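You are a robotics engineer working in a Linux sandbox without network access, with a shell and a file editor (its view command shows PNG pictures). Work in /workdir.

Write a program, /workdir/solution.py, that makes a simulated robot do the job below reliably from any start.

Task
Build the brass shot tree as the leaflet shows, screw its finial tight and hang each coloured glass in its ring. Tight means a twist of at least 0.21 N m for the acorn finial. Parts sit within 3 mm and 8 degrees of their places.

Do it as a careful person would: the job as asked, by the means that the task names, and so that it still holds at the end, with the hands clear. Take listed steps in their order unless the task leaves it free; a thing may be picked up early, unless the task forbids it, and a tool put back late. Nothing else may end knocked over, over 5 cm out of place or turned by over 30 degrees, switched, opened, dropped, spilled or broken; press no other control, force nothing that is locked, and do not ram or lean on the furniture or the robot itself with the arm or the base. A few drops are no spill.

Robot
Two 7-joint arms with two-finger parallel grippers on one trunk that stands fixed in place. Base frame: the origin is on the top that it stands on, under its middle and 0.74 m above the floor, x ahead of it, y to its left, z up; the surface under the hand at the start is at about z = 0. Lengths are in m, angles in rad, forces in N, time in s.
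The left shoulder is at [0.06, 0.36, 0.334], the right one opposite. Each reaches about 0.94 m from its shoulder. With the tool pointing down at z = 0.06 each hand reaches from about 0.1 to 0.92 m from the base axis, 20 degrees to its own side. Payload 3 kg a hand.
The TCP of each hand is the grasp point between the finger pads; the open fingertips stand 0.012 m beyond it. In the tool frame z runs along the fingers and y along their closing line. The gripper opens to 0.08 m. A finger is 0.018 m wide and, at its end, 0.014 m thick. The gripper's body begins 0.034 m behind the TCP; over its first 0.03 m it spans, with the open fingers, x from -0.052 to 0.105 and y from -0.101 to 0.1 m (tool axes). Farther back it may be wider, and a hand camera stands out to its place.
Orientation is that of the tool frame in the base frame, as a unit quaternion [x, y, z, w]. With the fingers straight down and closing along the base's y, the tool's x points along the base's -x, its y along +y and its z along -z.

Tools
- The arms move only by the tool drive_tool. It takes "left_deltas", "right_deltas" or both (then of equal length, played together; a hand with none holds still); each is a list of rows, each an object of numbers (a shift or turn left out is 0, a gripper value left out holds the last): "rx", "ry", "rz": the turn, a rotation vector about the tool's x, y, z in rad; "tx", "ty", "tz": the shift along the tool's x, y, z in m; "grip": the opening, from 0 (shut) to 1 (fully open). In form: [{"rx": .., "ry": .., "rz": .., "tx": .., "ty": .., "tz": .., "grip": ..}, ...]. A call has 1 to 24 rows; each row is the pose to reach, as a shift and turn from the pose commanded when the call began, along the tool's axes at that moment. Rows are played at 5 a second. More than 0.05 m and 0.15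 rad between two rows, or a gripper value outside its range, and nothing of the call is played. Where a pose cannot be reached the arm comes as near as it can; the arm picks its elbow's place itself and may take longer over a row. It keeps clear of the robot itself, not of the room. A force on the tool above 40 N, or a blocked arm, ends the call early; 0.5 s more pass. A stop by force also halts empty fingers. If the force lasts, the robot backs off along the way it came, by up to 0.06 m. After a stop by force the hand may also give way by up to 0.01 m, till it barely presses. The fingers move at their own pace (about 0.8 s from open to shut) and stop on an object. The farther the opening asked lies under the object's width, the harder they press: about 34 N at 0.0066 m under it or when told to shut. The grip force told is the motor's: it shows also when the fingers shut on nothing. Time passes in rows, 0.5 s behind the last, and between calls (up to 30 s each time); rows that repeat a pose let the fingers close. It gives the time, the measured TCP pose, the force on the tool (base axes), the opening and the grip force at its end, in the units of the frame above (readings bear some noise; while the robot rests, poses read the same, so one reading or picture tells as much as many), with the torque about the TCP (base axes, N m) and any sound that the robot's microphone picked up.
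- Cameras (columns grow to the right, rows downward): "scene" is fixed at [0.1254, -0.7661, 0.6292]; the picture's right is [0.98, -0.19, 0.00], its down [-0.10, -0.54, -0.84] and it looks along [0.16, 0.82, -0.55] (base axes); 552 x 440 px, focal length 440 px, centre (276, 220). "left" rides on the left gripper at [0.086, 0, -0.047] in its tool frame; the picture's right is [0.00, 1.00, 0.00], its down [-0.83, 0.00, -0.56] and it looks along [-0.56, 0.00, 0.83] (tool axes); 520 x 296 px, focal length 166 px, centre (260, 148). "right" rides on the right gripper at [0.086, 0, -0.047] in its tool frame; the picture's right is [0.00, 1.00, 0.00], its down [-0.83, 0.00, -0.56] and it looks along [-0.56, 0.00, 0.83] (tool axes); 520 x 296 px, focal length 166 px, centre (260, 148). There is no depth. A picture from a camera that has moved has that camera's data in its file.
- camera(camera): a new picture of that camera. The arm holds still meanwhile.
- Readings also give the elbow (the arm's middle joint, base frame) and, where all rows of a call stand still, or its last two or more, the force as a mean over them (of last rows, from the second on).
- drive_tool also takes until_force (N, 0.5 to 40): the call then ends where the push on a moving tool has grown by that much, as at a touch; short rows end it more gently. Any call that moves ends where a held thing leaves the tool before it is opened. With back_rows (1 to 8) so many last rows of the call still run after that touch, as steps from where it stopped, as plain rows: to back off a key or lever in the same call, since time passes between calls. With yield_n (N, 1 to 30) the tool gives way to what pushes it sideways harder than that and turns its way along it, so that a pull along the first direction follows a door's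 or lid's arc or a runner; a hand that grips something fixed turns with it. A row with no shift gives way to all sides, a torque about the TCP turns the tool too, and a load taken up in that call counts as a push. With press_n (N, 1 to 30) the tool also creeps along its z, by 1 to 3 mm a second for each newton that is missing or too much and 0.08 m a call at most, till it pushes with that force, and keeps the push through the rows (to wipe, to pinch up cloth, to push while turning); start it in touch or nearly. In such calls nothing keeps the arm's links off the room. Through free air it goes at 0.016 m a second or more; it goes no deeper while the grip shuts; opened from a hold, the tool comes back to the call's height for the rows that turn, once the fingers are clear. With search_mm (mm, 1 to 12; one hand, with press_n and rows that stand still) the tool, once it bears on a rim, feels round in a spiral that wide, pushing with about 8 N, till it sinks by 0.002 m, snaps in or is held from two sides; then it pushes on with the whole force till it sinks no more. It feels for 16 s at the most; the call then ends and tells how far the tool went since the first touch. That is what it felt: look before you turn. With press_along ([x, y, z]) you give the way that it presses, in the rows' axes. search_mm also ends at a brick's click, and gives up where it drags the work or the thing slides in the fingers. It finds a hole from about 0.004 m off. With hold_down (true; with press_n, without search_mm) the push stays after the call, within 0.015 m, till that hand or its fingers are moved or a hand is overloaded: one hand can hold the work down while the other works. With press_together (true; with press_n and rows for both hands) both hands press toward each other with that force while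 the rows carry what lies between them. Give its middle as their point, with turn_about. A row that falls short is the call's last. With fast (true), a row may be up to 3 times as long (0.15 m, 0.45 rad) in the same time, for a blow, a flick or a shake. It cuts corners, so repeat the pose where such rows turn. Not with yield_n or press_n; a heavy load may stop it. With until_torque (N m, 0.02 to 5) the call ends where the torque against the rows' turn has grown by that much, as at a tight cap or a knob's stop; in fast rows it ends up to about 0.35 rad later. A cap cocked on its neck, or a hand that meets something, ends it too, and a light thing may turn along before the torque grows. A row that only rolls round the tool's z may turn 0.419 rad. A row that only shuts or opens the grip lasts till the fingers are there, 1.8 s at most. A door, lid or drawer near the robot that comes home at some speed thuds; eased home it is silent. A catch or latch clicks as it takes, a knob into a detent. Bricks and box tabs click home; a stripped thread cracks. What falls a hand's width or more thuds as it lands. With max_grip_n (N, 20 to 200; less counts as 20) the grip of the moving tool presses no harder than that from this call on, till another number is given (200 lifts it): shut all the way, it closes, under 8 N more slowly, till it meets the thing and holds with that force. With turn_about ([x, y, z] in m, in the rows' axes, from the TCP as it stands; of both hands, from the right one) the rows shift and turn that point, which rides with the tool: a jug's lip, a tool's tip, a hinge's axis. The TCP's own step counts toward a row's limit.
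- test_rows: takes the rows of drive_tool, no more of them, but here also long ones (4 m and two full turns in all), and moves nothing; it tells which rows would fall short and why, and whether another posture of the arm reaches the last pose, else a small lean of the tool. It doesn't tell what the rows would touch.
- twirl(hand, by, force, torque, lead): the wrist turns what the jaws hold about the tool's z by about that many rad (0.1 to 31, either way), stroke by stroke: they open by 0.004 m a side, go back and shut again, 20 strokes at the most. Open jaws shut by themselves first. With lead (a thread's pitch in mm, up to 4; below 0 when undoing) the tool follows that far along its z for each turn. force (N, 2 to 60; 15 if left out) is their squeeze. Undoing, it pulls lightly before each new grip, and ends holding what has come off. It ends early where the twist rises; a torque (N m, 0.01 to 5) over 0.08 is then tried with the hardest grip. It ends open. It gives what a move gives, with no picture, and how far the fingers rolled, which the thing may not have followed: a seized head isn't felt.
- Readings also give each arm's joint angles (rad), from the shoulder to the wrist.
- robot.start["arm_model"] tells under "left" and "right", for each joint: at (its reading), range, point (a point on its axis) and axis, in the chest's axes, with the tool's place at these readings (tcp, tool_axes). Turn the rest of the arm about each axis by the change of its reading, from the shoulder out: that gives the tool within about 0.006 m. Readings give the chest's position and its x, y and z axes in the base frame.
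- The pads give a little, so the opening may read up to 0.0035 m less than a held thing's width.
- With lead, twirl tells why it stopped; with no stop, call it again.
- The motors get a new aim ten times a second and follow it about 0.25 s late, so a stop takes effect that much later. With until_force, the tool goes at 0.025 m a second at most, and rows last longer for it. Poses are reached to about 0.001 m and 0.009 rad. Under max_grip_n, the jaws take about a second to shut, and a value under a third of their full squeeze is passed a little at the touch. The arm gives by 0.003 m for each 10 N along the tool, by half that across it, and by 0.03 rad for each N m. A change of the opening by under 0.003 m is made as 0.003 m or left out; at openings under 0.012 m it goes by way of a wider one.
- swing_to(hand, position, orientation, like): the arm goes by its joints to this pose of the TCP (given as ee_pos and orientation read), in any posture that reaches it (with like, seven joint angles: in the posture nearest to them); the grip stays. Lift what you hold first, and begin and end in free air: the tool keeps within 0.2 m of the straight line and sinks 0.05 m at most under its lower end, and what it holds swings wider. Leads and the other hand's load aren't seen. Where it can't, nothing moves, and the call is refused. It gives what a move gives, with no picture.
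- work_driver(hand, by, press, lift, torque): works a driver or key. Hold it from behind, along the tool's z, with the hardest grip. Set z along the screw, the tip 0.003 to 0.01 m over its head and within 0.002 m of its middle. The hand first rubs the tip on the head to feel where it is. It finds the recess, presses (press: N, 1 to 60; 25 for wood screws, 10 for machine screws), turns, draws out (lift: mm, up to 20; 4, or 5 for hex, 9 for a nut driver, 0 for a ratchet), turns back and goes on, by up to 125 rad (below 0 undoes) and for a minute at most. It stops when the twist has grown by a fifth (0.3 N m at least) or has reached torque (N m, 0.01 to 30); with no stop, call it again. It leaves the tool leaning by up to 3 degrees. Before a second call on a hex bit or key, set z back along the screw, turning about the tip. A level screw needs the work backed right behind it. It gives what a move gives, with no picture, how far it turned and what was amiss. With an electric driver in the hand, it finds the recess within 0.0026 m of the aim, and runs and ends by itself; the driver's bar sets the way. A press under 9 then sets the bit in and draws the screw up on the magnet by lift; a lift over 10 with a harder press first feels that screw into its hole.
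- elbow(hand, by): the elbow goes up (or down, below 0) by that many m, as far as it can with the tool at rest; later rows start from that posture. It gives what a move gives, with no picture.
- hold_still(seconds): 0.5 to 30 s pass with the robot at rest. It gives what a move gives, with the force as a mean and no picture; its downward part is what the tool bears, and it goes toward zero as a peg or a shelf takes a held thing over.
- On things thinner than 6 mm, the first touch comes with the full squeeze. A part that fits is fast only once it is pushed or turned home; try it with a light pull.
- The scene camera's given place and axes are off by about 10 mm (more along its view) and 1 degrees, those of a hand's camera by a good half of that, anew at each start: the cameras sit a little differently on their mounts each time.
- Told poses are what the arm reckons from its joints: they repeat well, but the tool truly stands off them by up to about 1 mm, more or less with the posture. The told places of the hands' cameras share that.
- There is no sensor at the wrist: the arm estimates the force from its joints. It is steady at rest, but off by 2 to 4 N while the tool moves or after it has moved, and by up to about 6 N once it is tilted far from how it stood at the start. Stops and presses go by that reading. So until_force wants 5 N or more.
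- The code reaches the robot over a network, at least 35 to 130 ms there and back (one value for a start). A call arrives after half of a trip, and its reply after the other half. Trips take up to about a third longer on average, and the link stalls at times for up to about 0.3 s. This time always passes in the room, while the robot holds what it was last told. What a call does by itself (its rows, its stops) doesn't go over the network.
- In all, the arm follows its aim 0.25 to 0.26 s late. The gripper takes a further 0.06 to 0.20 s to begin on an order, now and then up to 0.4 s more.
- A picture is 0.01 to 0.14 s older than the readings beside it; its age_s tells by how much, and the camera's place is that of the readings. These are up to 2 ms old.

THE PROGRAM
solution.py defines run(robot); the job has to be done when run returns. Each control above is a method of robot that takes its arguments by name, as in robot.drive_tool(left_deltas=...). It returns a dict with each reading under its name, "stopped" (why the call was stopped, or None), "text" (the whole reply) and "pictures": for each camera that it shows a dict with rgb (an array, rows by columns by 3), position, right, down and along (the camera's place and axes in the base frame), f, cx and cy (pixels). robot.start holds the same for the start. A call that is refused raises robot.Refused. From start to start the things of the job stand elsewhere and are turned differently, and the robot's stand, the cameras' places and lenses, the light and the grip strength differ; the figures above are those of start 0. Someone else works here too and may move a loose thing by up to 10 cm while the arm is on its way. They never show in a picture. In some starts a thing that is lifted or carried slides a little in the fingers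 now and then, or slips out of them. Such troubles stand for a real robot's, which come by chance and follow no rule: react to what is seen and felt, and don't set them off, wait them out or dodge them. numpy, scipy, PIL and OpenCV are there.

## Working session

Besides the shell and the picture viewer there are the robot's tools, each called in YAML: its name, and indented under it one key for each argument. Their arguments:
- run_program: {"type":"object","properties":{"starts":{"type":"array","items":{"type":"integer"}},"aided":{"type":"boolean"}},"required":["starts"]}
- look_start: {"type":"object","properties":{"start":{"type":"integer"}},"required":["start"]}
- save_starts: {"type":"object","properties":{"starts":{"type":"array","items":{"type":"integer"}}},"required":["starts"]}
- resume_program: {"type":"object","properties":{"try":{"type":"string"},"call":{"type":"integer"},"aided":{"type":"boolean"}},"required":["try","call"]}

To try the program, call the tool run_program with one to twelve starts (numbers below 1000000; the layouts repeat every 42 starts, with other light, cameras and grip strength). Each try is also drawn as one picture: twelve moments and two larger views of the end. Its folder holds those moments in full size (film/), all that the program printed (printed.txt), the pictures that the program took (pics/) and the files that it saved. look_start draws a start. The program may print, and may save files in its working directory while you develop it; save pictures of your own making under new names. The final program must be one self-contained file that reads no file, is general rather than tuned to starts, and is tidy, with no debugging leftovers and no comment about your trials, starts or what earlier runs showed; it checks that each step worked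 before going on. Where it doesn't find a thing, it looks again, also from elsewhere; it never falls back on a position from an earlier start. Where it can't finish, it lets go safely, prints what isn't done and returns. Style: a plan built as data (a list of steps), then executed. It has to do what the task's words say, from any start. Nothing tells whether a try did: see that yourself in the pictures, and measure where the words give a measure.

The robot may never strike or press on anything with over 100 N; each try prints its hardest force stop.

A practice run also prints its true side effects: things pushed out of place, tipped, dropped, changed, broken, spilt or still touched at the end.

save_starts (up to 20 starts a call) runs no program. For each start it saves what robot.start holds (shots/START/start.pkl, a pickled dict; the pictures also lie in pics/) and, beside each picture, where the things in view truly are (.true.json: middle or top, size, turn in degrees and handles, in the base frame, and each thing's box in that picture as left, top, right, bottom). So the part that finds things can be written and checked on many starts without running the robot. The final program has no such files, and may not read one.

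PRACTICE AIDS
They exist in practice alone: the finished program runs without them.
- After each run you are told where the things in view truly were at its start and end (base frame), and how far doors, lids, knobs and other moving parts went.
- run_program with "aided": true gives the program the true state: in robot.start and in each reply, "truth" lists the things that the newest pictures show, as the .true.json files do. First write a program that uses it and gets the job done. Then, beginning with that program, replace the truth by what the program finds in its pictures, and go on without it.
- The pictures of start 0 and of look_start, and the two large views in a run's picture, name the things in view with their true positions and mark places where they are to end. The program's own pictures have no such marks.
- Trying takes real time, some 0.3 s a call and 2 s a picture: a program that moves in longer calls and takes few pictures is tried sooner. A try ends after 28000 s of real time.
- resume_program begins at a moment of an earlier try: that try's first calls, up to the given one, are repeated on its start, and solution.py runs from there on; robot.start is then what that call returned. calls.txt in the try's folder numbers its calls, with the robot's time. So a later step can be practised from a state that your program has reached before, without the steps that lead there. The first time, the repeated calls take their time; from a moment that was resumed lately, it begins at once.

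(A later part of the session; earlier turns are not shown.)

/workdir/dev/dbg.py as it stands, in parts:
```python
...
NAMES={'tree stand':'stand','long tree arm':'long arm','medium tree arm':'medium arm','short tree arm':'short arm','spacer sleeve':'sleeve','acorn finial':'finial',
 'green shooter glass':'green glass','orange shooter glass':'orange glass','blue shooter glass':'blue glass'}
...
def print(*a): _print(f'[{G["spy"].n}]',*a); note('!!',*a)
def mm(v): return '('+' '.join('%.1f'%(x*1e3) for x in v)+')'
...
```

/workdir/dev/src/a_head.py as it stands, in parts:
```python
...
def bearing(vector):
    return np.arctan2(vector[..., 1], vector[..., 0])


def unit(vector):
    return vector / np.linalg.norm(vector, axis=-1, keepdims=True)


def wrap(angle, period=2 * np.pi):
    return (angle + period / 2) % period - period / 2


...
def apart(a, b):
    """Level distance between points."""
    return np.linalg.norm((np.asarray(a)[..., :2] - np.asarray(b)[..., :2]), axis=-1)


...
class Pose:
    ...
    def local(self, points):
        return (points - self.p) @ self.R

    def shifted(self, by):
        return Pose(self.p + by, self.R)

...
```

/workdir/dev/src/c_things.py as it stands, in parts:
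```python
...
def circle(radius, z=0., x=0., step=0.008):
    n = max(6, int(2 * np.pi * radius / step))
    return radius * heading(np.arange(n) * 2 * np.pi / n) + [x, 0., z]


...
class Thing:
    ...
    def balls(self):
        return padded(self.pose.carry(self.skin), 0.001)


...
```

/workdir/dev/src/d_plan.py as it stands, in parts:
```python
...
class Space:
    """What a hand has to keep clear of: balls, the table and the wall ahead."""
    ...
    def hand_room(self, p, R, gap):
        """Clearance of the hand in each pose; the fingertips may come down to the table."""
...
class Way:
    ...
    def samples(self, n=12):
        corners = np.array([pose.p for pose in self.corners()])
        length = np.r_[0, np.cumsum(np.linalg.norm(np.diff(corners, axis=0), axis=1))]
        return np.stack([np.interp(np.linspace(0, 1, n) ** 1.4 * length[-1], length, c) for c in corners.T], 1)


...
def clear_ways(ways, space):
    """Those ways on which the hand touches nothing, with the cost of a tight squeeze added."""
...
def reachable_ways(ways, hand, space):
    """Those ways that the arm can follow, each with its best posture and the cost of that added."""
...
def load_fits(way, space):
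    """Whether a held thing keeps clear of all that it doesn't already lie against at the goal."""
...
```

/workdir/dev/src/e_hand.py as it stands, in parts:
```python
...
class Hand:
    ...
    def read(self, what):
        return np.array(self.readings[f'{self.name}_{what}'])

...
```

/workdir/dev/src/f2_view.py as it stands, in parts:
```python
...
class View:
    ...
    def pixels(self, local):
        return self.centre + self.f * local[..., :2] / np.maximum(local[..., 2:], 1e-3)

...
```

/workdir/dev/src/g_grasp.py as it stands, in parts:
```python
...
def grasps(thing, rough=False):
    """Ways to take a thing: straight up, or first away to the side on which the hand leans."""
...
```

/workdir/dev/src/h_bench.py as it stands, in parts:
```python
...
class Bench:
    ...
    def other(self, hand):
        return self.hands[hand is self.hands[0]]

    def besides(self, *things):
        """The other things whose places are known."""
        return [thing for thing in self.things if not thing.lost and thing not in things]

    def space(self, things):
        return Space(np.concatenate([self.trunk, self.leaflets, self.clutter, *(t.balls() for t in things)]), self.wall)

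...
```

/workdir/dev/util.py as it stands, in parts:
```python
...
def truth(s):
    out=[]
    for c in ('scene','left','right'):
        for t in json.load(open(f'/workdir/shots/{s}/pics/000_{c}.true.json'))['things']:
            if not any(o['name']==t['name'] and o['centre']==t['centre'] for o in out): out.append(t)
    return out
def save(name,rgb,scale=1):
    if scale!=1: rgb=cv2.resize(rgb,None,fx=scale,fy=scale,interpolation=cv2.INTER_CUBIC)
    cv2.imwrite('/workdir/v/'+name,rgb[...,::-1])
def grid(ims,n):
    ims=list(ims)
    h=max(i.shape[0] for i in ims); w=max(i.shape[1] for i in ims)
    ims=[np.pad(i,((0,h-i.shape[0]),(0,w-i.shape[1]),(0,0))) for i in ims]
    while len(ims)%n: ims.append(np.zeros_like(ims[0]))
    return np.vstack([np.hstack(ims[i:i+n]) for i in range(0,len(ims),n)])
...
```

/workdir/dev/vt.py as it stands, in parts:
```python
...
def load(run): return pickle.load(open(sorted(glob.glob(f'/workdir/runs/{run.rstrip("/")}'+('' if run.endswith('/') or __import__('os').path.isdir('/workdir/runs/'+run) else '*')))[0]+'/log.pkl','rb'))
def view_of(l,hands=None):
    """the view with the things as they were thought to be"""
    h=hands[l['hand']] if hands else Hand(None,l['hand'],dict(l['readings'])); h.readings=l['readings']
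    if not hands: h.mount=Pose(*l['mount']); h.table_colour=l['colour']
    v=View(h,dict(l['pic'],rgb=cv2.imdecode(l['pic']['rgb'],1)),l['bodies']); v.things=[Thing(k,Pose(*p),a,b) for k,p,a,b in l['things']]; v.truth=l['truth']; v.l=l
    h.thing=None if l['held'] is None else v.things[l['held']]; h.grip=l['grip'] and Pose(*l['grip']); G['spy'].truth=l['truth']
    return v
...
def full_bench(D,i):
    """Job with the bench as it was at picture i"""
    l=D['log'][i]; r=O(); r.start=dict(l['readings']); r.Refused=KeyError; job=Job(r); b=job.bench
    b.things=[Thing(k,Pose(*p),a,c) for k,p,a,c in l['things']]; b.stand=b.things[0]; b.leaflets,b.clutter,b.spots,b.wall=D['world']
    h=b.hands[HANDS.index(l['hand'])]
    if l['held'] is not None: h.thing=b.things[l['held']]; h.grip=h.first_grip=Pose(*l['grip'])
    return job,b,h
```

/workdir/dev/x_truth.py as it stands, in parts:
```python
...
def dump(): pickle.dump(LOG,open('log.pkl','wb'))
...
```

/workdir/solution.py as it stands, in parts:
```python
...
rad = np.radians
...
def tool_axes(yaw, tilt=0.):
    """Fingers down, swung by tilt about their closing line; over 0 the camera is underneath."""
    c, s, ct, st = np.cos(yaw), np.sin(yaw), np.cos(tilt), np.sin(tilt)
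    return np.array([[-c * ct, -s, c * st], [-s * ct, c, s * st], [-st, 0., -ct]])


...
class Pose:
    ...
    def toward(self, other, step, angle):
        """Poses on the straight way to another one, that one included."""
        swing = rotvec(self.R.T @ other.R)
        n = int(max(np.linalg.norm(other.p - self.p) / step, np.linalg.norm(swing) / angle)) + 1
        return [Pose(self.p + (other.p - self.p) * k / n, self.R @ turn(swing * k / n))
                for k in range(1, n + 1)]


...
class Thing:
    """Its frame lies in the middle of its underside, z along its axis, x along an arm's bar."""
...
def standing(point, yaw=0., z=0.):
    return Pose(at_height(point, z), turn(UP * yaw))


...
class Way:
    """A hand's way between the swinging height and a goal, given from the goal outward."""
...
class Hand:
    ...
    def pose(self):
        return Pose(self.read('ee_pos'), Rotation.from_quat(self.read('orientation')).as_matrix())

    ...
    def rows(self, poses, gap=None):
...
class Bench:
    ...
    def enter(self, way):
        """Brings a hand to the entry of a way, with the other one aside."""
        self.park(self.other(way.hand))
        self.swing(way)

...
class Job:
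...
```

View /workdir/runs/035_start22/film.png

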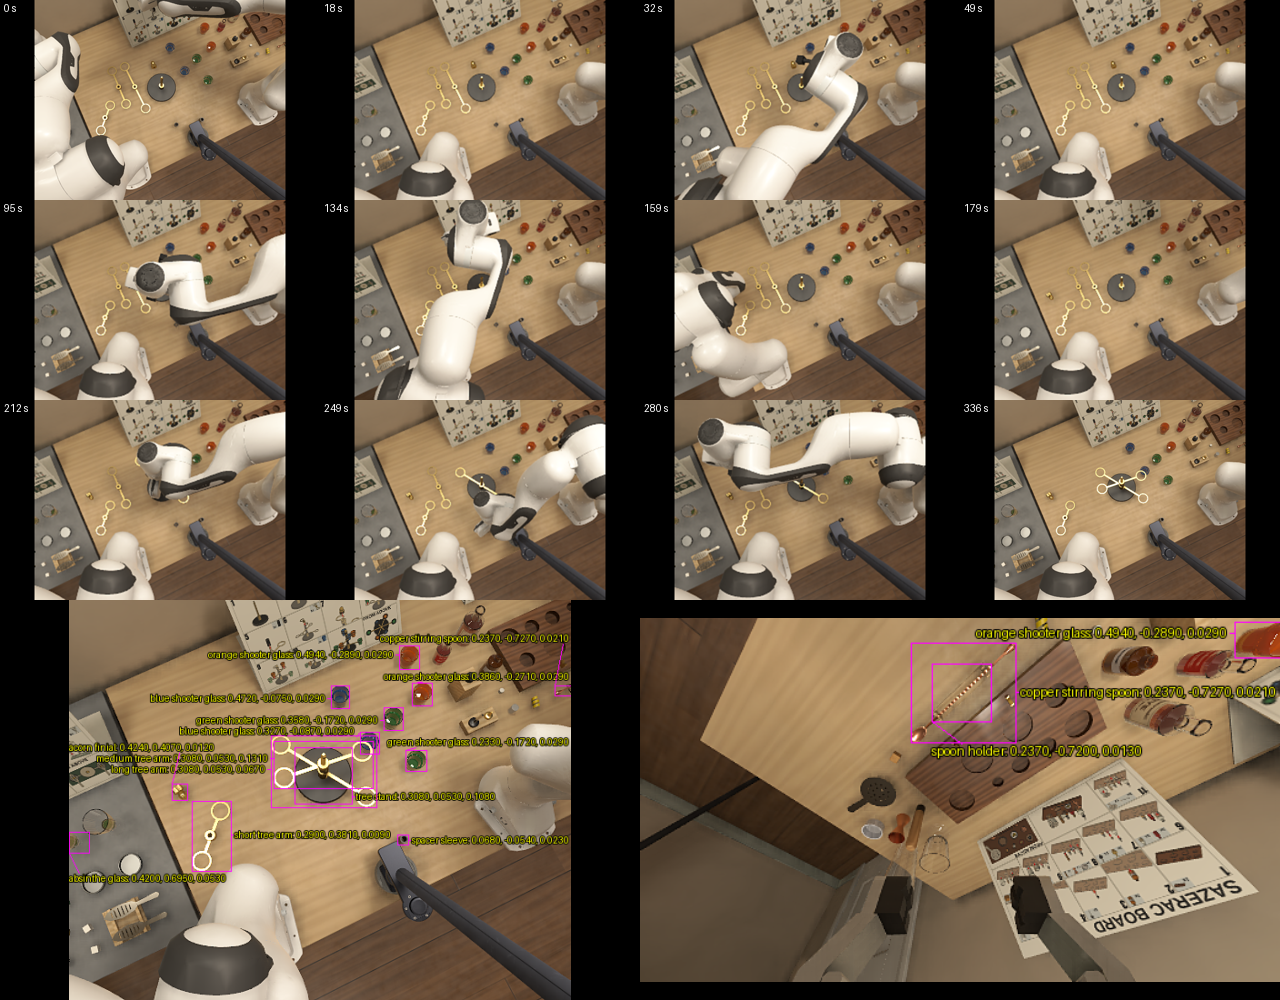

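```bash
cd /workdir/dev; cat > /tmp/e.py <<'E'
exec(open('/workdir/dev/vt.py').read())
for run,kind,xy in (('035_start22','sleeve',(0.068,-0.054)),('035_start10','orange glass',(0.014,-0.177))):
    D=load(run); job,b,h=full_bench(D,len(D['log'])-1)
    t=min(b.things,key=lambda t:apart(t.middle,np.array(xy))); print(run,t.kind,mm(t.middle),[(o.kind,mm(o.middle)) for o in b.things if o is not t and apart(o.middle,t.middle)<0.2])
    sp=b.space(b.besides(t)); W=grasps(t,True); C=clear_ways(W,sp); print('ways',len(W),'clear',len(C))
    for nm,s2 in (('trunk',Space(b.trunk,b.wall)),('clutter',Space(b.clutter,b.wall)),('things',Space(np.concatenate([o.balls() for o in b.besides(t)]),b.wall))): print('  clear of',nm,len(clear_ways(W,s2)))
    for hand in b.hands:
        R=reachable_ways(C,hand,sp); R0=reachable_ways(C,hand,Space(np.array([[9,9,9,.01]]),9))
        tr=b.trunk.copy(); tr=tr[tr[:,3]!=0.155]; R1=reachable_ways(C,hand,Space(tr,9))
        print(' ',hand.name,'reach',len(R),'free',len(R0),'no shoulder ball',len(R1),'fits',sum(load_fits(w,sp) for w in R))
        for w in sorted(R1 or R0,key=lambda w:w.cost)[:6]: print('     yaw %.0f tilt %.0f out %d drift %.1f cost %.1f'%(np.degrees(bearing(w.goal.R[:,1]))-90,np.degrees(np.arctan2(-w.goal.R[2,0],-w.goal.R[2,2])),len(w.out),w.drift,w.cost),w.posture.round(2),load_fits(w,sp))
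print(h.chain.low,h.chain.high,h.chain.shoulder)
E
python /tmp/e.py
```

```text
035_start22 sleeve (68.1 -53.6 23.0) []
ways 1008 clear 0
  clear of trunk 10
  clear of clutter 1008
  clear of things 796
  left reach 0 free 0 no shoulder ball 0 fits 0
  right reach 0 free 0 no shoulder ball 0 fits 0
035_start10 orange glass (13.5 -177.4 29.0) []
ways 1008 clear 3
  clear of trunk 3
  clear of clutter 1008
  clear of things 1008
  left reach 0 free 3 no shoulder ball 0 fits 0
     yaw -195 tilt -24 out 2 drift 0.0 cost 16.9 [ 1.72 -0.04  0.21  2.09 -0.45  1.17 -1.28] True
     yaw -15 tilt 24 out 2 drift 0.0 cost 24.2 [ 2.46 -0.04 -0.51  2.08 -0.47  1.19  1.88] True
     yaw -15 tilt 24 out 2 drift 0.0 cost 24.9 [ 2.46 -0.04 -0.52  2.08 -0.47  1.19  1.88] True
  right reach 0 free 0 no shoulder ball 0 fits 0
[-2.862 -1.728 -2.862  0.105 -2.862 -0.576 -3.648] [2.862 1.728 2.862 3.037 2.862 3.124 2.077] [ 0.06  -0.36   0.334]
```

```bash
cd /workdir/dev; cat > /tmp/e2.py <<'E'
exec(open('/workdir/dev/vt.py').read())
D=load('035_start10'); job,b,h=full_bench(D,len(D['log'])-1); ims=[]
for i in (3,7,2,6):
    v=view_of(D['log'][i]); im=cv2.resize(v.rgb.astype(np.uint8),None,fx=1.5,fy=1.5,interpolation=cv2.INTER_CUBIC)
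    for *c,r in b.trunk:
        L=v.camera.local(np.array(c))
        if L[2]>0.05: cv2.circle(im,tuple(np.rint(v.pixels(L)*1.5).astype(int)),int(1.5*v.f*r/L[2]),(255,255,0),1)
    ims.append(im[::-1,::-1])
save('a.png',grid(ims,2))
import util
for n in range(42):
    print(n,[(NAMES[t['name']][:6],*np.round(np.array(t['centre'][:2])*1e3).astype(int).tolist()) for t in util.truth(n) if t['name'] in NAMES and t['centre'][0]<0.13],end='; ')
E
python /tmp/e2.py
```

```text
0 []; 1 []; 2 []; 3 [('sleeve', 56, 60), ('blue g', 111, -136)]; 4 []; 5 []; 6 []; 7 [('sleeve', 32, -88)]; 8 [('sleeve', 125, 32), ('finial', 108, -157)]; 9 []; 10 [('orange', 14, -177)]; 11 [('sleeve', 53, 88), ('orange', 108, 18)]; 12 []; 13 [('sleeve', 129, 13)]; 14 [('green ', 118, -200), ('orange', 123, -122)]; 15 []; 16 []; 17 [('finial', 116, 79)]; 18 []; 19 [('finial', 125, -173)]; 20 [('blue g', 115, 211)]; 21 []; 22 [('sleeve', 68, -54), ('sleeve', 101, 71)]; 23 [('green ', 83, 72)]; 24 [('blue g', 110, -189)]; 25 [('blue g', 107, 14)]; 26 [('orange', 93, -77)]; 27 [('sleeve', 106, 232), ('green ', 73, -233)]; 28 [('sleeve', 114, 94), ('green ', 112, -6)]; 29 [('green ', 82, 135)]; 30 []; 31 [('finial', 95, 63)]; 32 []; 33 []; 34 [('blue g', 46, 150)]; 35 []; 36 [('green ', 128, -73), ('blue g', 86, -206)]; 37 [('blue g', 115, -38)]; 38 []; 39 [('orange', 79, 148)]; 40 []; 41 []; 
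```

View /workdir/v/a.png

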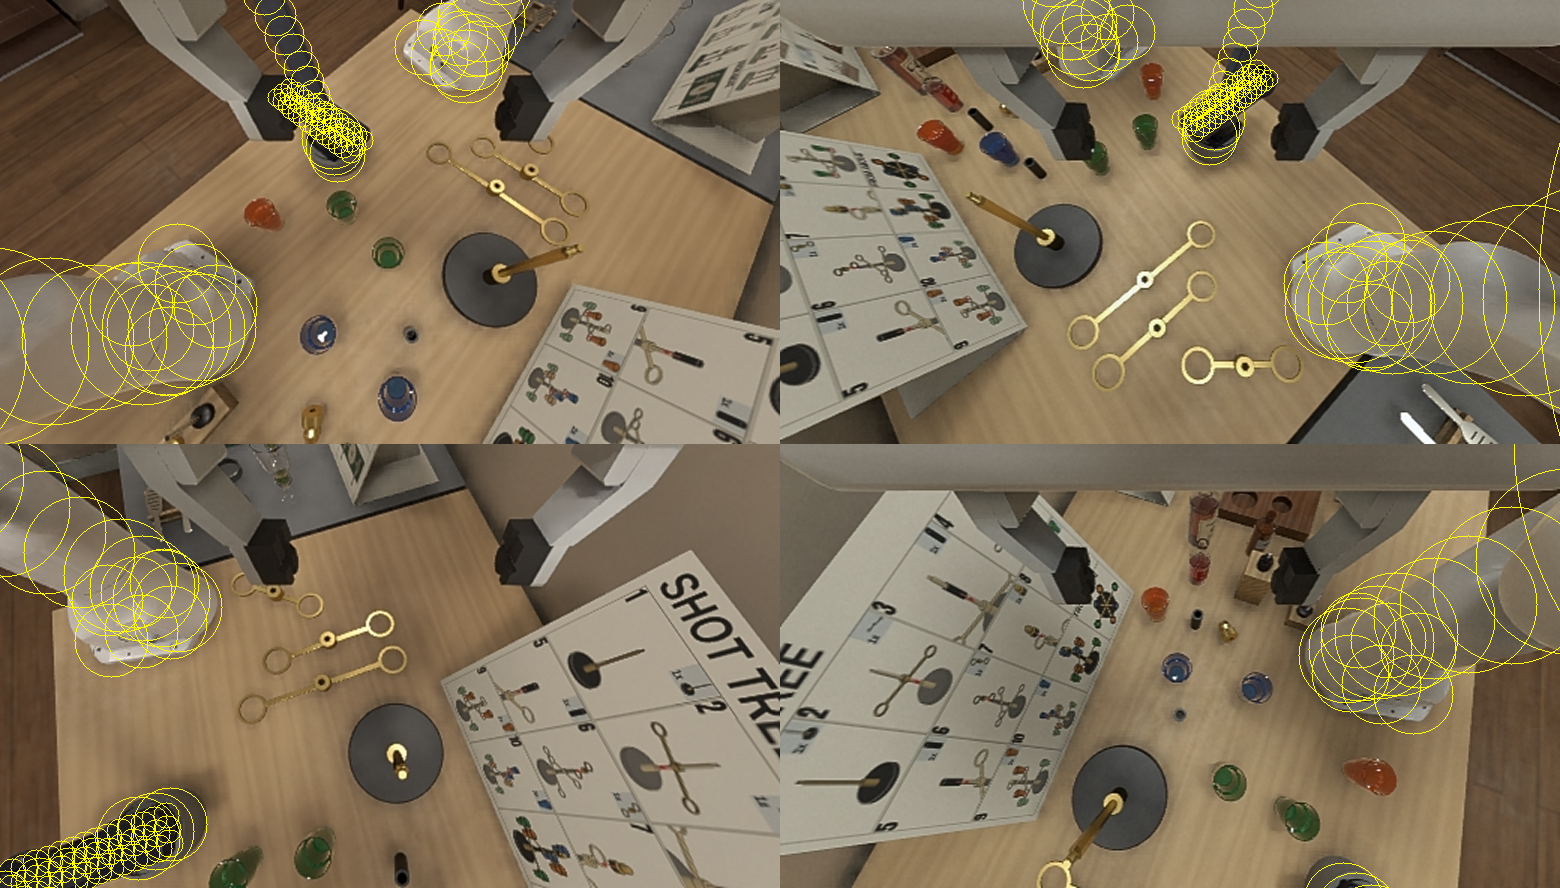

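```bash
cd /workdir/dev; cat > /tmp/e.py <<'E'
exec(open('/workdir/dev/vt.py').read())
def desc(w): return 'yaw %.0f tilt %.0f out %d drift %.1f cost %.1f'%(wrap(np.degrees(bearing(w.goal.R[:,1]))-90,360),np.degrees(np.arctan2(-w.goal.R[2,0],-w.goal.R[2,2])),len(w.out),w.drift,w.cost)
D=load('035_start22'); job,b,h=full_bench(D,len(D['log'])-1)
t=min(b.things,key=lambda t:apart(t.middle,np.array((0.068,-0.054))))
W=grasps(t,True)
for w in clear_ways(W,Space(b.trunk,b.wall)): print(desc(w))
print()
for w in W:
    if len(w.out)==0 and w.drift==0 and abs(abs(wrap(np.degrees(bearing(w.goal.R[:,1]))-90,360))-90)<20 and w.goal.R[1,2]>0.1:
        p=w.samples(); Rr=np.tile(w.goal.R,(len(p),1,1))
        rooms=np.array([Space(ball[None],9).hand_room(p,Rr,w.gap) for ball in b.trunk]); k,j=np.unravel_index(rooms.argmin(),rooms.shape)
        print(desc(w),'room %.1f'%(rooms.min()*1e3),'at sample',j,'ball',mm(b.trunk[k]),'things %.1f'%(1e3*Space(np.concatenate([o.balls() for o in b.besides(t)]),9).hand_room(p,Rr,w.gap).min()))
E
python /tmp/e.py; grep -h "leant\|robot's body\|blocked" ../runs/0[23]*/log.txt | cut -c1-330 | head -20
```

```text
yaw -30 tilt -48 out 2 drift 0.0 cost 20.4
yaw -30 tilt -48 out 2 drift 0.0 cost 17.6
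yaw -30 tilt -62 out 2 drift 0.0 cost 23.5
yaw -30 tilt -62 out 2 drift 0.0 cost 21.4
yaw -15 tilt -62 out 2 drift 0.0 cost 22.3
yaw -30 tilt -48 out 2 drift 0.1 cost 22.7
yaw -30 tilt -48 out 2 drift 0.1 cost 18.5
yaw -30 tilt -62 out 2 drift 0.1 cost 26.0
yaw -30 tilt -62 out 2 drift 0.1 cost 21.2
yaw -15 tilt -62 out 2 drift 0.1 cost 24.3

yaw -105 tilt -12 out 0 drift 0.0 cost 0.4 room -20.1 at sample 0 ball (0.0 0.0 50.0 56.0) things 25.0
yaw -90 tilt -12 out 0 drift 0.0 cost 0.4 room -7.4 at sample 0 ball (0.0 0.0 50.0 56.0) things 22.9
yaw -75 tilt -12 out 0 drift 0.0 cost 0.4 room 1.6 at sample 0 ball (38.9 0.0 83.0 17.0) things 18.5
yaw 75 tilt 12 out 0 drift 0.0 cost 0.4 room -20.1 at sample 0 ball (0.0 0.0 50.0 56.0) things 25.0
yaw 90 tilt 12 out 0 drift 0.0 cost 0.4 room -7.4 at sample 0 ball (0.0 0.0 50.0 56.0) things 22.9
yaw 105 tilt 12 out 0 drift 0.0 cost 0.4 room -5.5 at sample 0 ball (66.0 -16.0 83.0 17.0) things 18.5
yaw -105 tilt -24 out 0 drift 0.0 cost 1.4 room -13.7 at sample 0 ball (-28.8 -16.0 83.0 17.0) things 25.0
yaw -90 tilt -24 out 0 drift 0.0 cost 1.4 room -4.0 at sample 0 ball (0.0 0.0 50.0 56.0) things 25.0
yaw -75 tilt -24 out 0 drift 0.0 cost 1.4 room 3.2 at sample 1 ball (0.0 0.0 50.0 56.0) things 18.5
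yaw 75 tilt 24 out 0 drift 0.0 cost 1.4 room -13.7 at sample 0 ball (-28.8 -16.0 83.0 17.0) things 25.0
yaw 90 tilt 24 out 0 drift 0.0 cost 1.4 room -4.0 at sample 0 ball (0.0 0.0 50.0 56.0) things 25.0
yaw 105 tilt 24 out 0 drift 0.0 cost 1.4 room 3.2 at sample 1 ball (0.0 0.0 50.0 56.0) things 18.5
yaw -105 tilt -36 out 0 drift 0.0 cost 3.2 room -10.5 at sample 0 ball (0.0 0.0 50.0 56.0) things 25.0
yaw -90 tilt -36 out 0 drift 0.0 cost 3.2 room -4.0 at sample 1 ball (0.0 0.0 50.0 56.0) things 25.0
yaw -75 tilt -36 out 0 drift 0.0 cost 3.2 room 1.9 at sample 1 ball (0.0 0.0 50.0 56.0) things 18.9
yaw 75 tilt 36 out 0 drift 0.0 cost 3.2 room -10.5 at sample 0 ball (0.0 0.0 50.0 56.0) things 16.5
yaw 90 tilt 36 out 0 drift 0.0 cost 3.2 room -4.0 at sample 1 ball (0.0 0.0 50.0 56.0) things 16.5
yaw 105 tilt 36 out 0 drift 0.0 cost 3.2 room -8.6 at sample 8 ball (60.0 -360.2 334.1 155.0) things 16.5
yaw -105 tilt -48 out 0 drift 0.0 cost 5.6 room -10.0 at sample 8 ball (60.0 -360.2 334.1 155.0) things 25.0
yaw -90 tilt -48 out 0 drift 0.0 cost 5.6 room -4.4 at sample 1 ball (0.0 0.0 50.0 56.0) things 25.0
yaw -75 tilt -48 out 0 drift 0.0 cost 5.6 room -10.4 at sample 8 ball (60.0 -360.2 334.1 155.0) things 19.9
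yaw -105 tilt -62 out 0 drift 0.0 cost 9.4 room -24.1 at sample 10 ball (60.0 -360.2 334.1 155.0) things 16.4
yaw -90 tilt -62 out 0 drift 0.0 cost 9.4 room -18.5 at sample 10 ball (60.0 -360.2 334.1 155.0) things 16.4
yaw -75 tilt -62 out 0 drift 0.0 cost 9.4 room -23.9 at sample 10 ball (60.0 -360.2 334.1 155.0) things 16.4
    [300] drive l [0.3931, -0.0608, 0.086] F[-1.3, 0.5, 1.2] g0.0468 t832.6 6.0 the left forearm leant on something, up to 25 N stopped in row 12 (left hand): the force on the tool changed by as much as was asked; the commanded pose now lies on the row's line, as far along as the tool got
    [301] drive l [0.3931, -0.0609, 0.0859] F[-1.4, 0.5, 1.3] g0.0468 t833.8 7.0 the left forearm leant on something, up to 44 N hardest press of base, trunk or arm so far: 43 N stops so far: 1 stopped in row 2 (left hand): the arm was blocked (forearm on something outside); the commanded pose is now the measured one
    [302] drive l [0.3936, -0.0611, 0.1206] F[-0.7, 0.0, -0.9] g0.0468 t835.2  the left forearm leant on something, up to 6 N hardest press of base, trunk or arm so far: 43 N stops so far: 1
    [308] drive l [0.3919, -0.0616, 0.0872] F[-1.2, -0.2, -0.6] g0.0464 t842.6 6.0 the left forearm leant on something, up to 46 N hardest press of base, trunk or arm so far: 45 N stops so far: 2 stopped in row 13 (left hand): the arm was blocked (forearm on something outside); the commanded pose is now the measured one
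    [309] drive l [0.3917, -0.0613, 0.0867] F[-1.6, -0.1, -0.3] g0.0464 t843.8 7.0 the left forearm leant on something, up to 36 N hardest press of base, trunk or arm so far: 45 N stops so far: 3 stopped in row 3 (left hand): the arm was blocked (forearm on something outside); the commanded pose is now the measured one
    [310] drive l [0.3908, -0.0612, 0.1212] F[-0.2, -0.7, -0.9] g0.0464 t845.2  the left forearm leant on something, up to 7 N hardest press of base, trunk or arm so far: 45 N stops so far: 3
    [354] drive l [0.3925, -0.0614, 0.1018] F[-0.2, 0.7, -0.7] g0.0464 t886.3 6.0 the left forearm leant on something, up to 42 N hardest press of base, trunk or arm so far: 45 N stops so far: 4 stopped in row 9 (left hand): the arm was blocked (forearm on something outside); the commanded pose is now the measured one
    [355] drive l [0.3928, -0.0618, 0.102] F[-0.5, 1.1, -0.6] g0.0464 t887.4 7.0 the left forearm leant on something, up to 49 N hardest press of base, trunk or arm so far: 45 N stops so far: 5 stopped in row 3 (left hand): the arm was blocked (forearm on something outside); the commanded pose is now the measured one
    [356] drive l [0.3926, -0.0618, 0.1231] F[0.9, -0.3, -1.5] g0.0464 t888.6  the left forearm leant on something, up to 9 N hardest press of base, trunk or arm so far: 45 N stops so far: 5
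    [319] drive l [0.171, -0.2866, 0.0706] F[-2.2, 2.6, 3.4] g0.0662 t678.8 6.0 left hand out of reach, approached as far as the arm can: row 15 (row 15: the arm would meet the robot's body; short by 0.003 m and 0.0 rad)
    [337] drive l [0.1714, -0.2858, 0.071] F[-1.9, 3.3, 3.5] g0.0662 t715.8 6.0 left hand out of reach, approached as far as the arm can: row 17 (row 17: the arm would meet the robot's body; short by 0.008 m and 0.0 rad)
    [355] drive l [0.1707, -0.2865, 0.0713] F[-2.3, 3.5, 3.4] g0.0662 t752.6 6.0 left hand out of reach, approached as far as the arm can: row 16 (row 16: the arm would meet the robot's body; short by 0.007 m and 0.0 rad)
    [373] drive l [0.1704, -0.286, 0.0709] F[-3.3, 2.6, 3.5] g0.0662 t788.2 6.0 left hand out of reach, approached as far as the arm can: row 16 (row 16: the arm would meet the robot's body; short by 0.007 m and 0.0 rad)
    [391] drive l [0.1704, -0.2851, 0.0709] F[-1.8, 1.7, 4.3] g0.0662 t825.2 6.0 left hand out of reach, approached as far as the arm can: row 16 (row 16: the arm would meet the robot's body; short by 0.004 m and 0.0 rad)
    [402] drive r [0.1712, -0.2868, 0.0706] F[0.7, 0.0, -1.2] g0.0659 t848.8 6.0 right hand out of reach, approached as far as the arm can: row 17 (row 17: the arm would meet the robot's body; short by 0.007 m and 0.0 rad)
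    [416] drive r [0.1716, -0.2871, 0.0706] F[0.3, 1.5, 0.1] g0.0659 t872.0 6.0 right hand out of reach, approached as far as the arm can: row 17 (row 17: the arm would meet the robot's body; short by 0.007 m and 0.0 rad)
```

```bash
cd /workdir/dev; cat mk.sh; cat > /tmp/probe.py <<'E'

def run(robot):
    import pickle
    job=Job(robot); b=job.bench; out=[]
    L,Rh=b.hands
    b.things=[Thing('stand',standing(np.array([0.308,0.054,0])))]; b.stand=b.things[0]
    def test(hand,poses,tag):
        try: rep=robot.test_rows(**hand.rows(poses))
        except robot.Refused as e: print(tag,'REFUSED',e); return
        out.append((tag,[(p.p,p.R) for p in poses],{k:v for k,v in rep.items() if k!='pictures'})); print(tag,{k:v for k,v in rep.items() if k in('stopped','text')} if len(out)<3 else rep['text'][:700], list(rep) if len(out)==1 else '')
    small=Space(b.trunk[b.trunk[:,3]<0.1],0.8)
    def go(hand,pose):
        w=reachable_ways([Way(pose)],hand,small)
        if not w: print('no way',pose.p); return False
        b.enter(w[0]); return True
    for hand,xy,yaw,tilt,z in ((L,(0.2,-0.2),0,0,0.05),(L,(0.2,-0.2),90,0,0.05),(Rh,(0.16,-0.1),-75,-24,0.043)):
        R=tool_axes(rad(yaw),rad(tilt))
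        if not go(hand,Pose(np.array([*xy,0.33]),R)): continue
        low=Pose(np.array([*xy,z]),R)
        test(hand,hand.pose.toward(low,0.1,1),'down')
        tgt=np.array([0.06,-0.36,z]) if hand is L else np.array([0.0,0.0,z])
        test(hand,hand.pose.toward(low,0.1,1)+low.toward(Pose(tgt,R),0.011,1)[:20],'in %s'%((xy,yaw,tilt),))
    pickle.dump(out,open('probe.pkl','wb'))
E
./mk.sh /tmp/probe.py; tail -3 ../solution.py
```

```text
#!/bin/bash
cd /workdir/dev; cat src/*.py "$@" > ../solution.py; python -m py_compile ../solution.py && wc -l ../solution.py
1907 ../solution.py
        tgt=np.array([0.06,-0.36,z]) if hand is L else np.array([0.0,0.0,z])
        test(hand,hand.pose.toward(low,0.1,1)+low.toward(Pose(tgt,R),0.011,1)[:20],'in %s'%((xy,yaw,tilt),))
    pickle.dump(out,open('probe.pkl','wb'))
```

run_program:
  starts: [22]
  aided: true

```text
start 22: the program ran to its end; ended at 21 s after 14 calls; force stops 0; side effects: none; picture: runs/036_start22/film.png
truly, at the start (base frame, m): tree stand middle [0.308, 0.053, 0.108], turned -95.0 degrees; long tree arm middle [0.371, 0.178, 0.009], turned 1.0 degrees; spacer sleeve middle [0.068, -0.054, 0.023], turned -73.0 degrees; green shooter glass middle [0.358, -0.172, 0.029], turned 84.0 degrees; green shooter glass middle [0.233, -0.172, 0.029], turned 86.0 degrees; medium tree arm middle [0.407, 0.254, 0.009], turned -2.0 degrees; spacer sleeve middle [0.101, 0.071, 0.023], turned -138.0 degrees; orange shooter glass middle [0.494, -0.289, 0.029], turned -154.0 degrees; orange shooter glass middle [0.386, -0.271, 0.029], turned -87.0 degrees; short tree arm middle [0.29, 0.381, 0.009], turned 136.0 degrees; blue shooter glass middle [0.472, -0.075, 0.029], turned -137.0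 degrees; blue shooter glass middle [0.327, -0.087, 0.029], turned -134.0 degrees; acorn finial middle [0.441, 0.039, 0.012], turned 45.0 degrees; shot tree leaflet middle [0.674, -0.11, 0.133], turned -90.0 degrees; absinthe glass middle [0.42, 0.595, 0.053], turned -90.0 degrees; absinthe glass middle [0.42, 0.695, 0.053], turned -90.0 degrees
truly, at the end (base frame, m): tree stand middle [0.308, 0.053, 0.108], turned -95.0 degrees; long tree arm middle [0.371, 0.178, 0.009], turned 1.0 degrees; green shooter glass middle [0.358, -0.172, 0.029], turned 84.0 degrees; green shooter glass middle [0.233, -0.172, 0.029], turned 86.0 degrees; medium tree arm middle [0.407, 0.254, 0.009], turned -2.0 degrees; orange shooter glass middle [0.494, -0.289, 0.029], turned -154.0 degrees; orange shooter glass middle [0.386, -0.271, 0.029], turned -87.0 degrees; short tree arm middle [0.29, 0.381, 0.009], turned 136.0 degrees; blue shooter glass middle [0.472, -0.075, 0.029], turned -137.0 degrees; blue shooter glass middle [0.327, -0.087, 0.029], turned -134.0 degrees; acorn finial middle [0.441, 0.039, 0.012], turned 45.0 degrees; copper stirring spoon middle [0.237, -0.727, 0.021], turned -90.0 degrees; pump holder middle [0.36, -0.385, 0.039], turned -90.0 degrees; spoon holder middle [0.237, -0.72, 0.013], turned -90.0 degrees; bar board middle [0.38, -0.73, 0.022], turned -90.0 degrees; lemon twist middle [0.24, -0.55, 0.009], turned -20.0 degrees
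down {'stopped': None, 'text': 'every row is in reach'} ['stopped', 'text', 'every row is in reach', 'truth', 'pictures']
in ((0.2, -0.2), 0, 0) {'stopped': None, 'text': 'left hand would fall short: row 7, 8, 9, 10, 11, 12, 13, 14, 15, 16, 17, 18, 19, 20, 21, 22, 23 (row 7: the arm would meet the other arm; short by 0.012 m and 0.0 rad; no clear posture reaches the last pose from here)'} 
down left hand would fall short: row 1, 2, 3, 4 (row 1: the arm would meet the other arm; short by 0.04 m and 0.0 rad; another posture of the arm reaches the last pose) 
in ((0.2, -0.2), 90, 0) left hand would fall short: row 1, 2, 3, 4, 5, 6, 7, 8, 9, 10, 11, 12, 13, 14, 15, 16, 17, 18, 19, 20, 21, 22, 23, 24 (row 1: the arm would meet the other arm; short by 0.04 m and 0.0 rad; no clear posture reaches the last pose from here) 
no way [ 0.16 -0.1   0.33]
```

```bash
cd /workdir/dev; cat > /tmp/probe.py <<'E'

def run(robot):
    import pickle
    job=Job(robot); b=job.bench; out=[]
    L,Rh=b.hands
    b.things=[Thing('stand',standing(np.array([0.308,0.054,0])))]; b.stand=b.things[0]
    def test(hand,poses,tag):
        try: rep=robot.test_rows(**hand.rows(poses))
        except robot.Refused as e: print(tag,'REFUSED',e); return
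        out.append((hand.name,tag,[(p.p,p.R) for p in poses],rep['text'],hand.read('joint angles'),b.other(hand).read('joint angles')))
    small=Space(b.trunk[b.trunk[:,3]<0.1],0.8)
    for hand,s in ((L,1),(Rh,-1)):
      for yaw in range(0,360,45):
        w=reachable_ways([Way(Pose(np.array([0.33,-0.03*s,0.33]),tool_axes(rad(yaw))))],hand,small)
        if not w: print('no way',yaw); continue
        b.enter(w[0])
        for tilt in (0,-36,24):
            R=tool_axes(rad(yaw),rad(tilt))
            for tag,a,c,zs in (('other',(0.27,-0.13*s),(0.06,-0.36*s),(0.05,0.15,0.26)),('trunk',(0.24,-0.03*s),(0.0,0.0),(0.045,0.2)),('side',(0.2,-0.14*s),(-0.02,-0.14*s),(0.05,0.26)),('own',(0.36,0.16*s),(0.06,0.36*s),(0.05,))):
                for z in zs:
                    if s<0 and (tilt or tag=='own'): continue
                    A=Pose(np.array([*a,z]),R); d=unit(np.array([*c,z])-A.p)
                    test(hand,[A.shifted(d*0.01*k) for k in range(24)],(tag,yaw,tilt,z))
    pickle.dump((out,{k:v for k,v in robot.start.items() if k not in('pictures','truth')}),open('probe.pkl','wb')); print(len(out))
E
./mk.sh /tmp/probe.py
```

```text
1908 ../solution.py
```

run_program:
  starts: [22]
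  aided: true

```text
start 22: the program ran to its end; ended at 82 s after 277 calls; force stops 0; side effects: none; picture: runs/037_start22/film.png
truly, at the start (base frame, m): tree stand middle [0.308, 0.053, 0.108], turned -95.0 degrees; long tree arm middle [0.371, 0.178, 0.009], turned 1.0 degrees; spacer sleeve middle [0.068, -0.054, 0.023], turned -73.0 degrees; green shooter glass middle [0.358, -0.172, 0.029], turned 84.0 degrees; green shooter glass middle [0.233, -0.172, 0.029], turned 86.0 degrees; medium tree arm middle [0.407, 0.254, 0.009], turned -2.0 degrees; spacer sleeve middle [0.101, 0.071, 0.023], turned -138.0 degrees; orange shooter glass middle [0.494, -0.289, 0.029], turned -154.0 degrees; orange shooter glass middle [0.386, -0.271, 0.029], turned -87.0 degrees; short tree arm middle [0.29, 0.381, 0.009], turned 136.0 degrees; blue shooter glass middle [0.472, -0.075, 0.029], turned -137.0 degrees; blue shooter glass middle [0.327, -0.087, 0.029], turned -134.0 degrees; acorn finial middle [0.441, 0.039, 0.012], turned 45.0 degrees; shot tree leaflet middle [0.674, -0.11, 0.133], turned -90.0 degrees; absinthe glass middle [0.42, 0.595, 0.053], turned -90.0 degrees; absinthe glass middle [0.42, 0.695, 0.053], turned -90.0 degrees
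truly, at the end (base frame, m): tree stand middle [0.308, 0.053, 0.108], turned -95.0 degrees; long tree arm middle [0.371, 0.178, 0.009], turned 1.0 degrees; spacer sleeve middle [0.068, -0.054, 0.023], turned -73.0 degrees; green shooter glass middle [0.358, -0.172, 0.029], turned 84.0 degrees; green shooter glass middle [0.233, -0.172, 0.029], turned 86.0 degrees; medium tree arm middle [0.407, 0.254, 0.009], turned -2.0 degrees; spacer sleeve middle [0.101, 0.071, 0.023], turned -138.0 degrees; orange shooter glass middle [0.494, -0.289, 0.029], turned -154.0 degrees; orange shooter glass middle [0.386, -0.271, 0.029], turned -87.0 degrees; short tree arm middle [0.29, 0.381, 0.009], turned 136.0 degrees; blue shooter glass middle [0.472, -0.075, 0.029], turned -137.0 degrees; blue shooter glass middle [0.327, -0.087, 0.029], turned -134.0 degrees; acorn finial middle [0.441, 0.039, 0.012], turned 45.0 degrees; absinthe glass middle [0.42, 0.695, 0.053], turned -90.0 degrees; slotted spoon middle [0.212, 0.627, 0.016], turned -90.0 degrees; pewter saucer middle [0.31, 0.695, 0.007], turned -90.0 degrees
248
```

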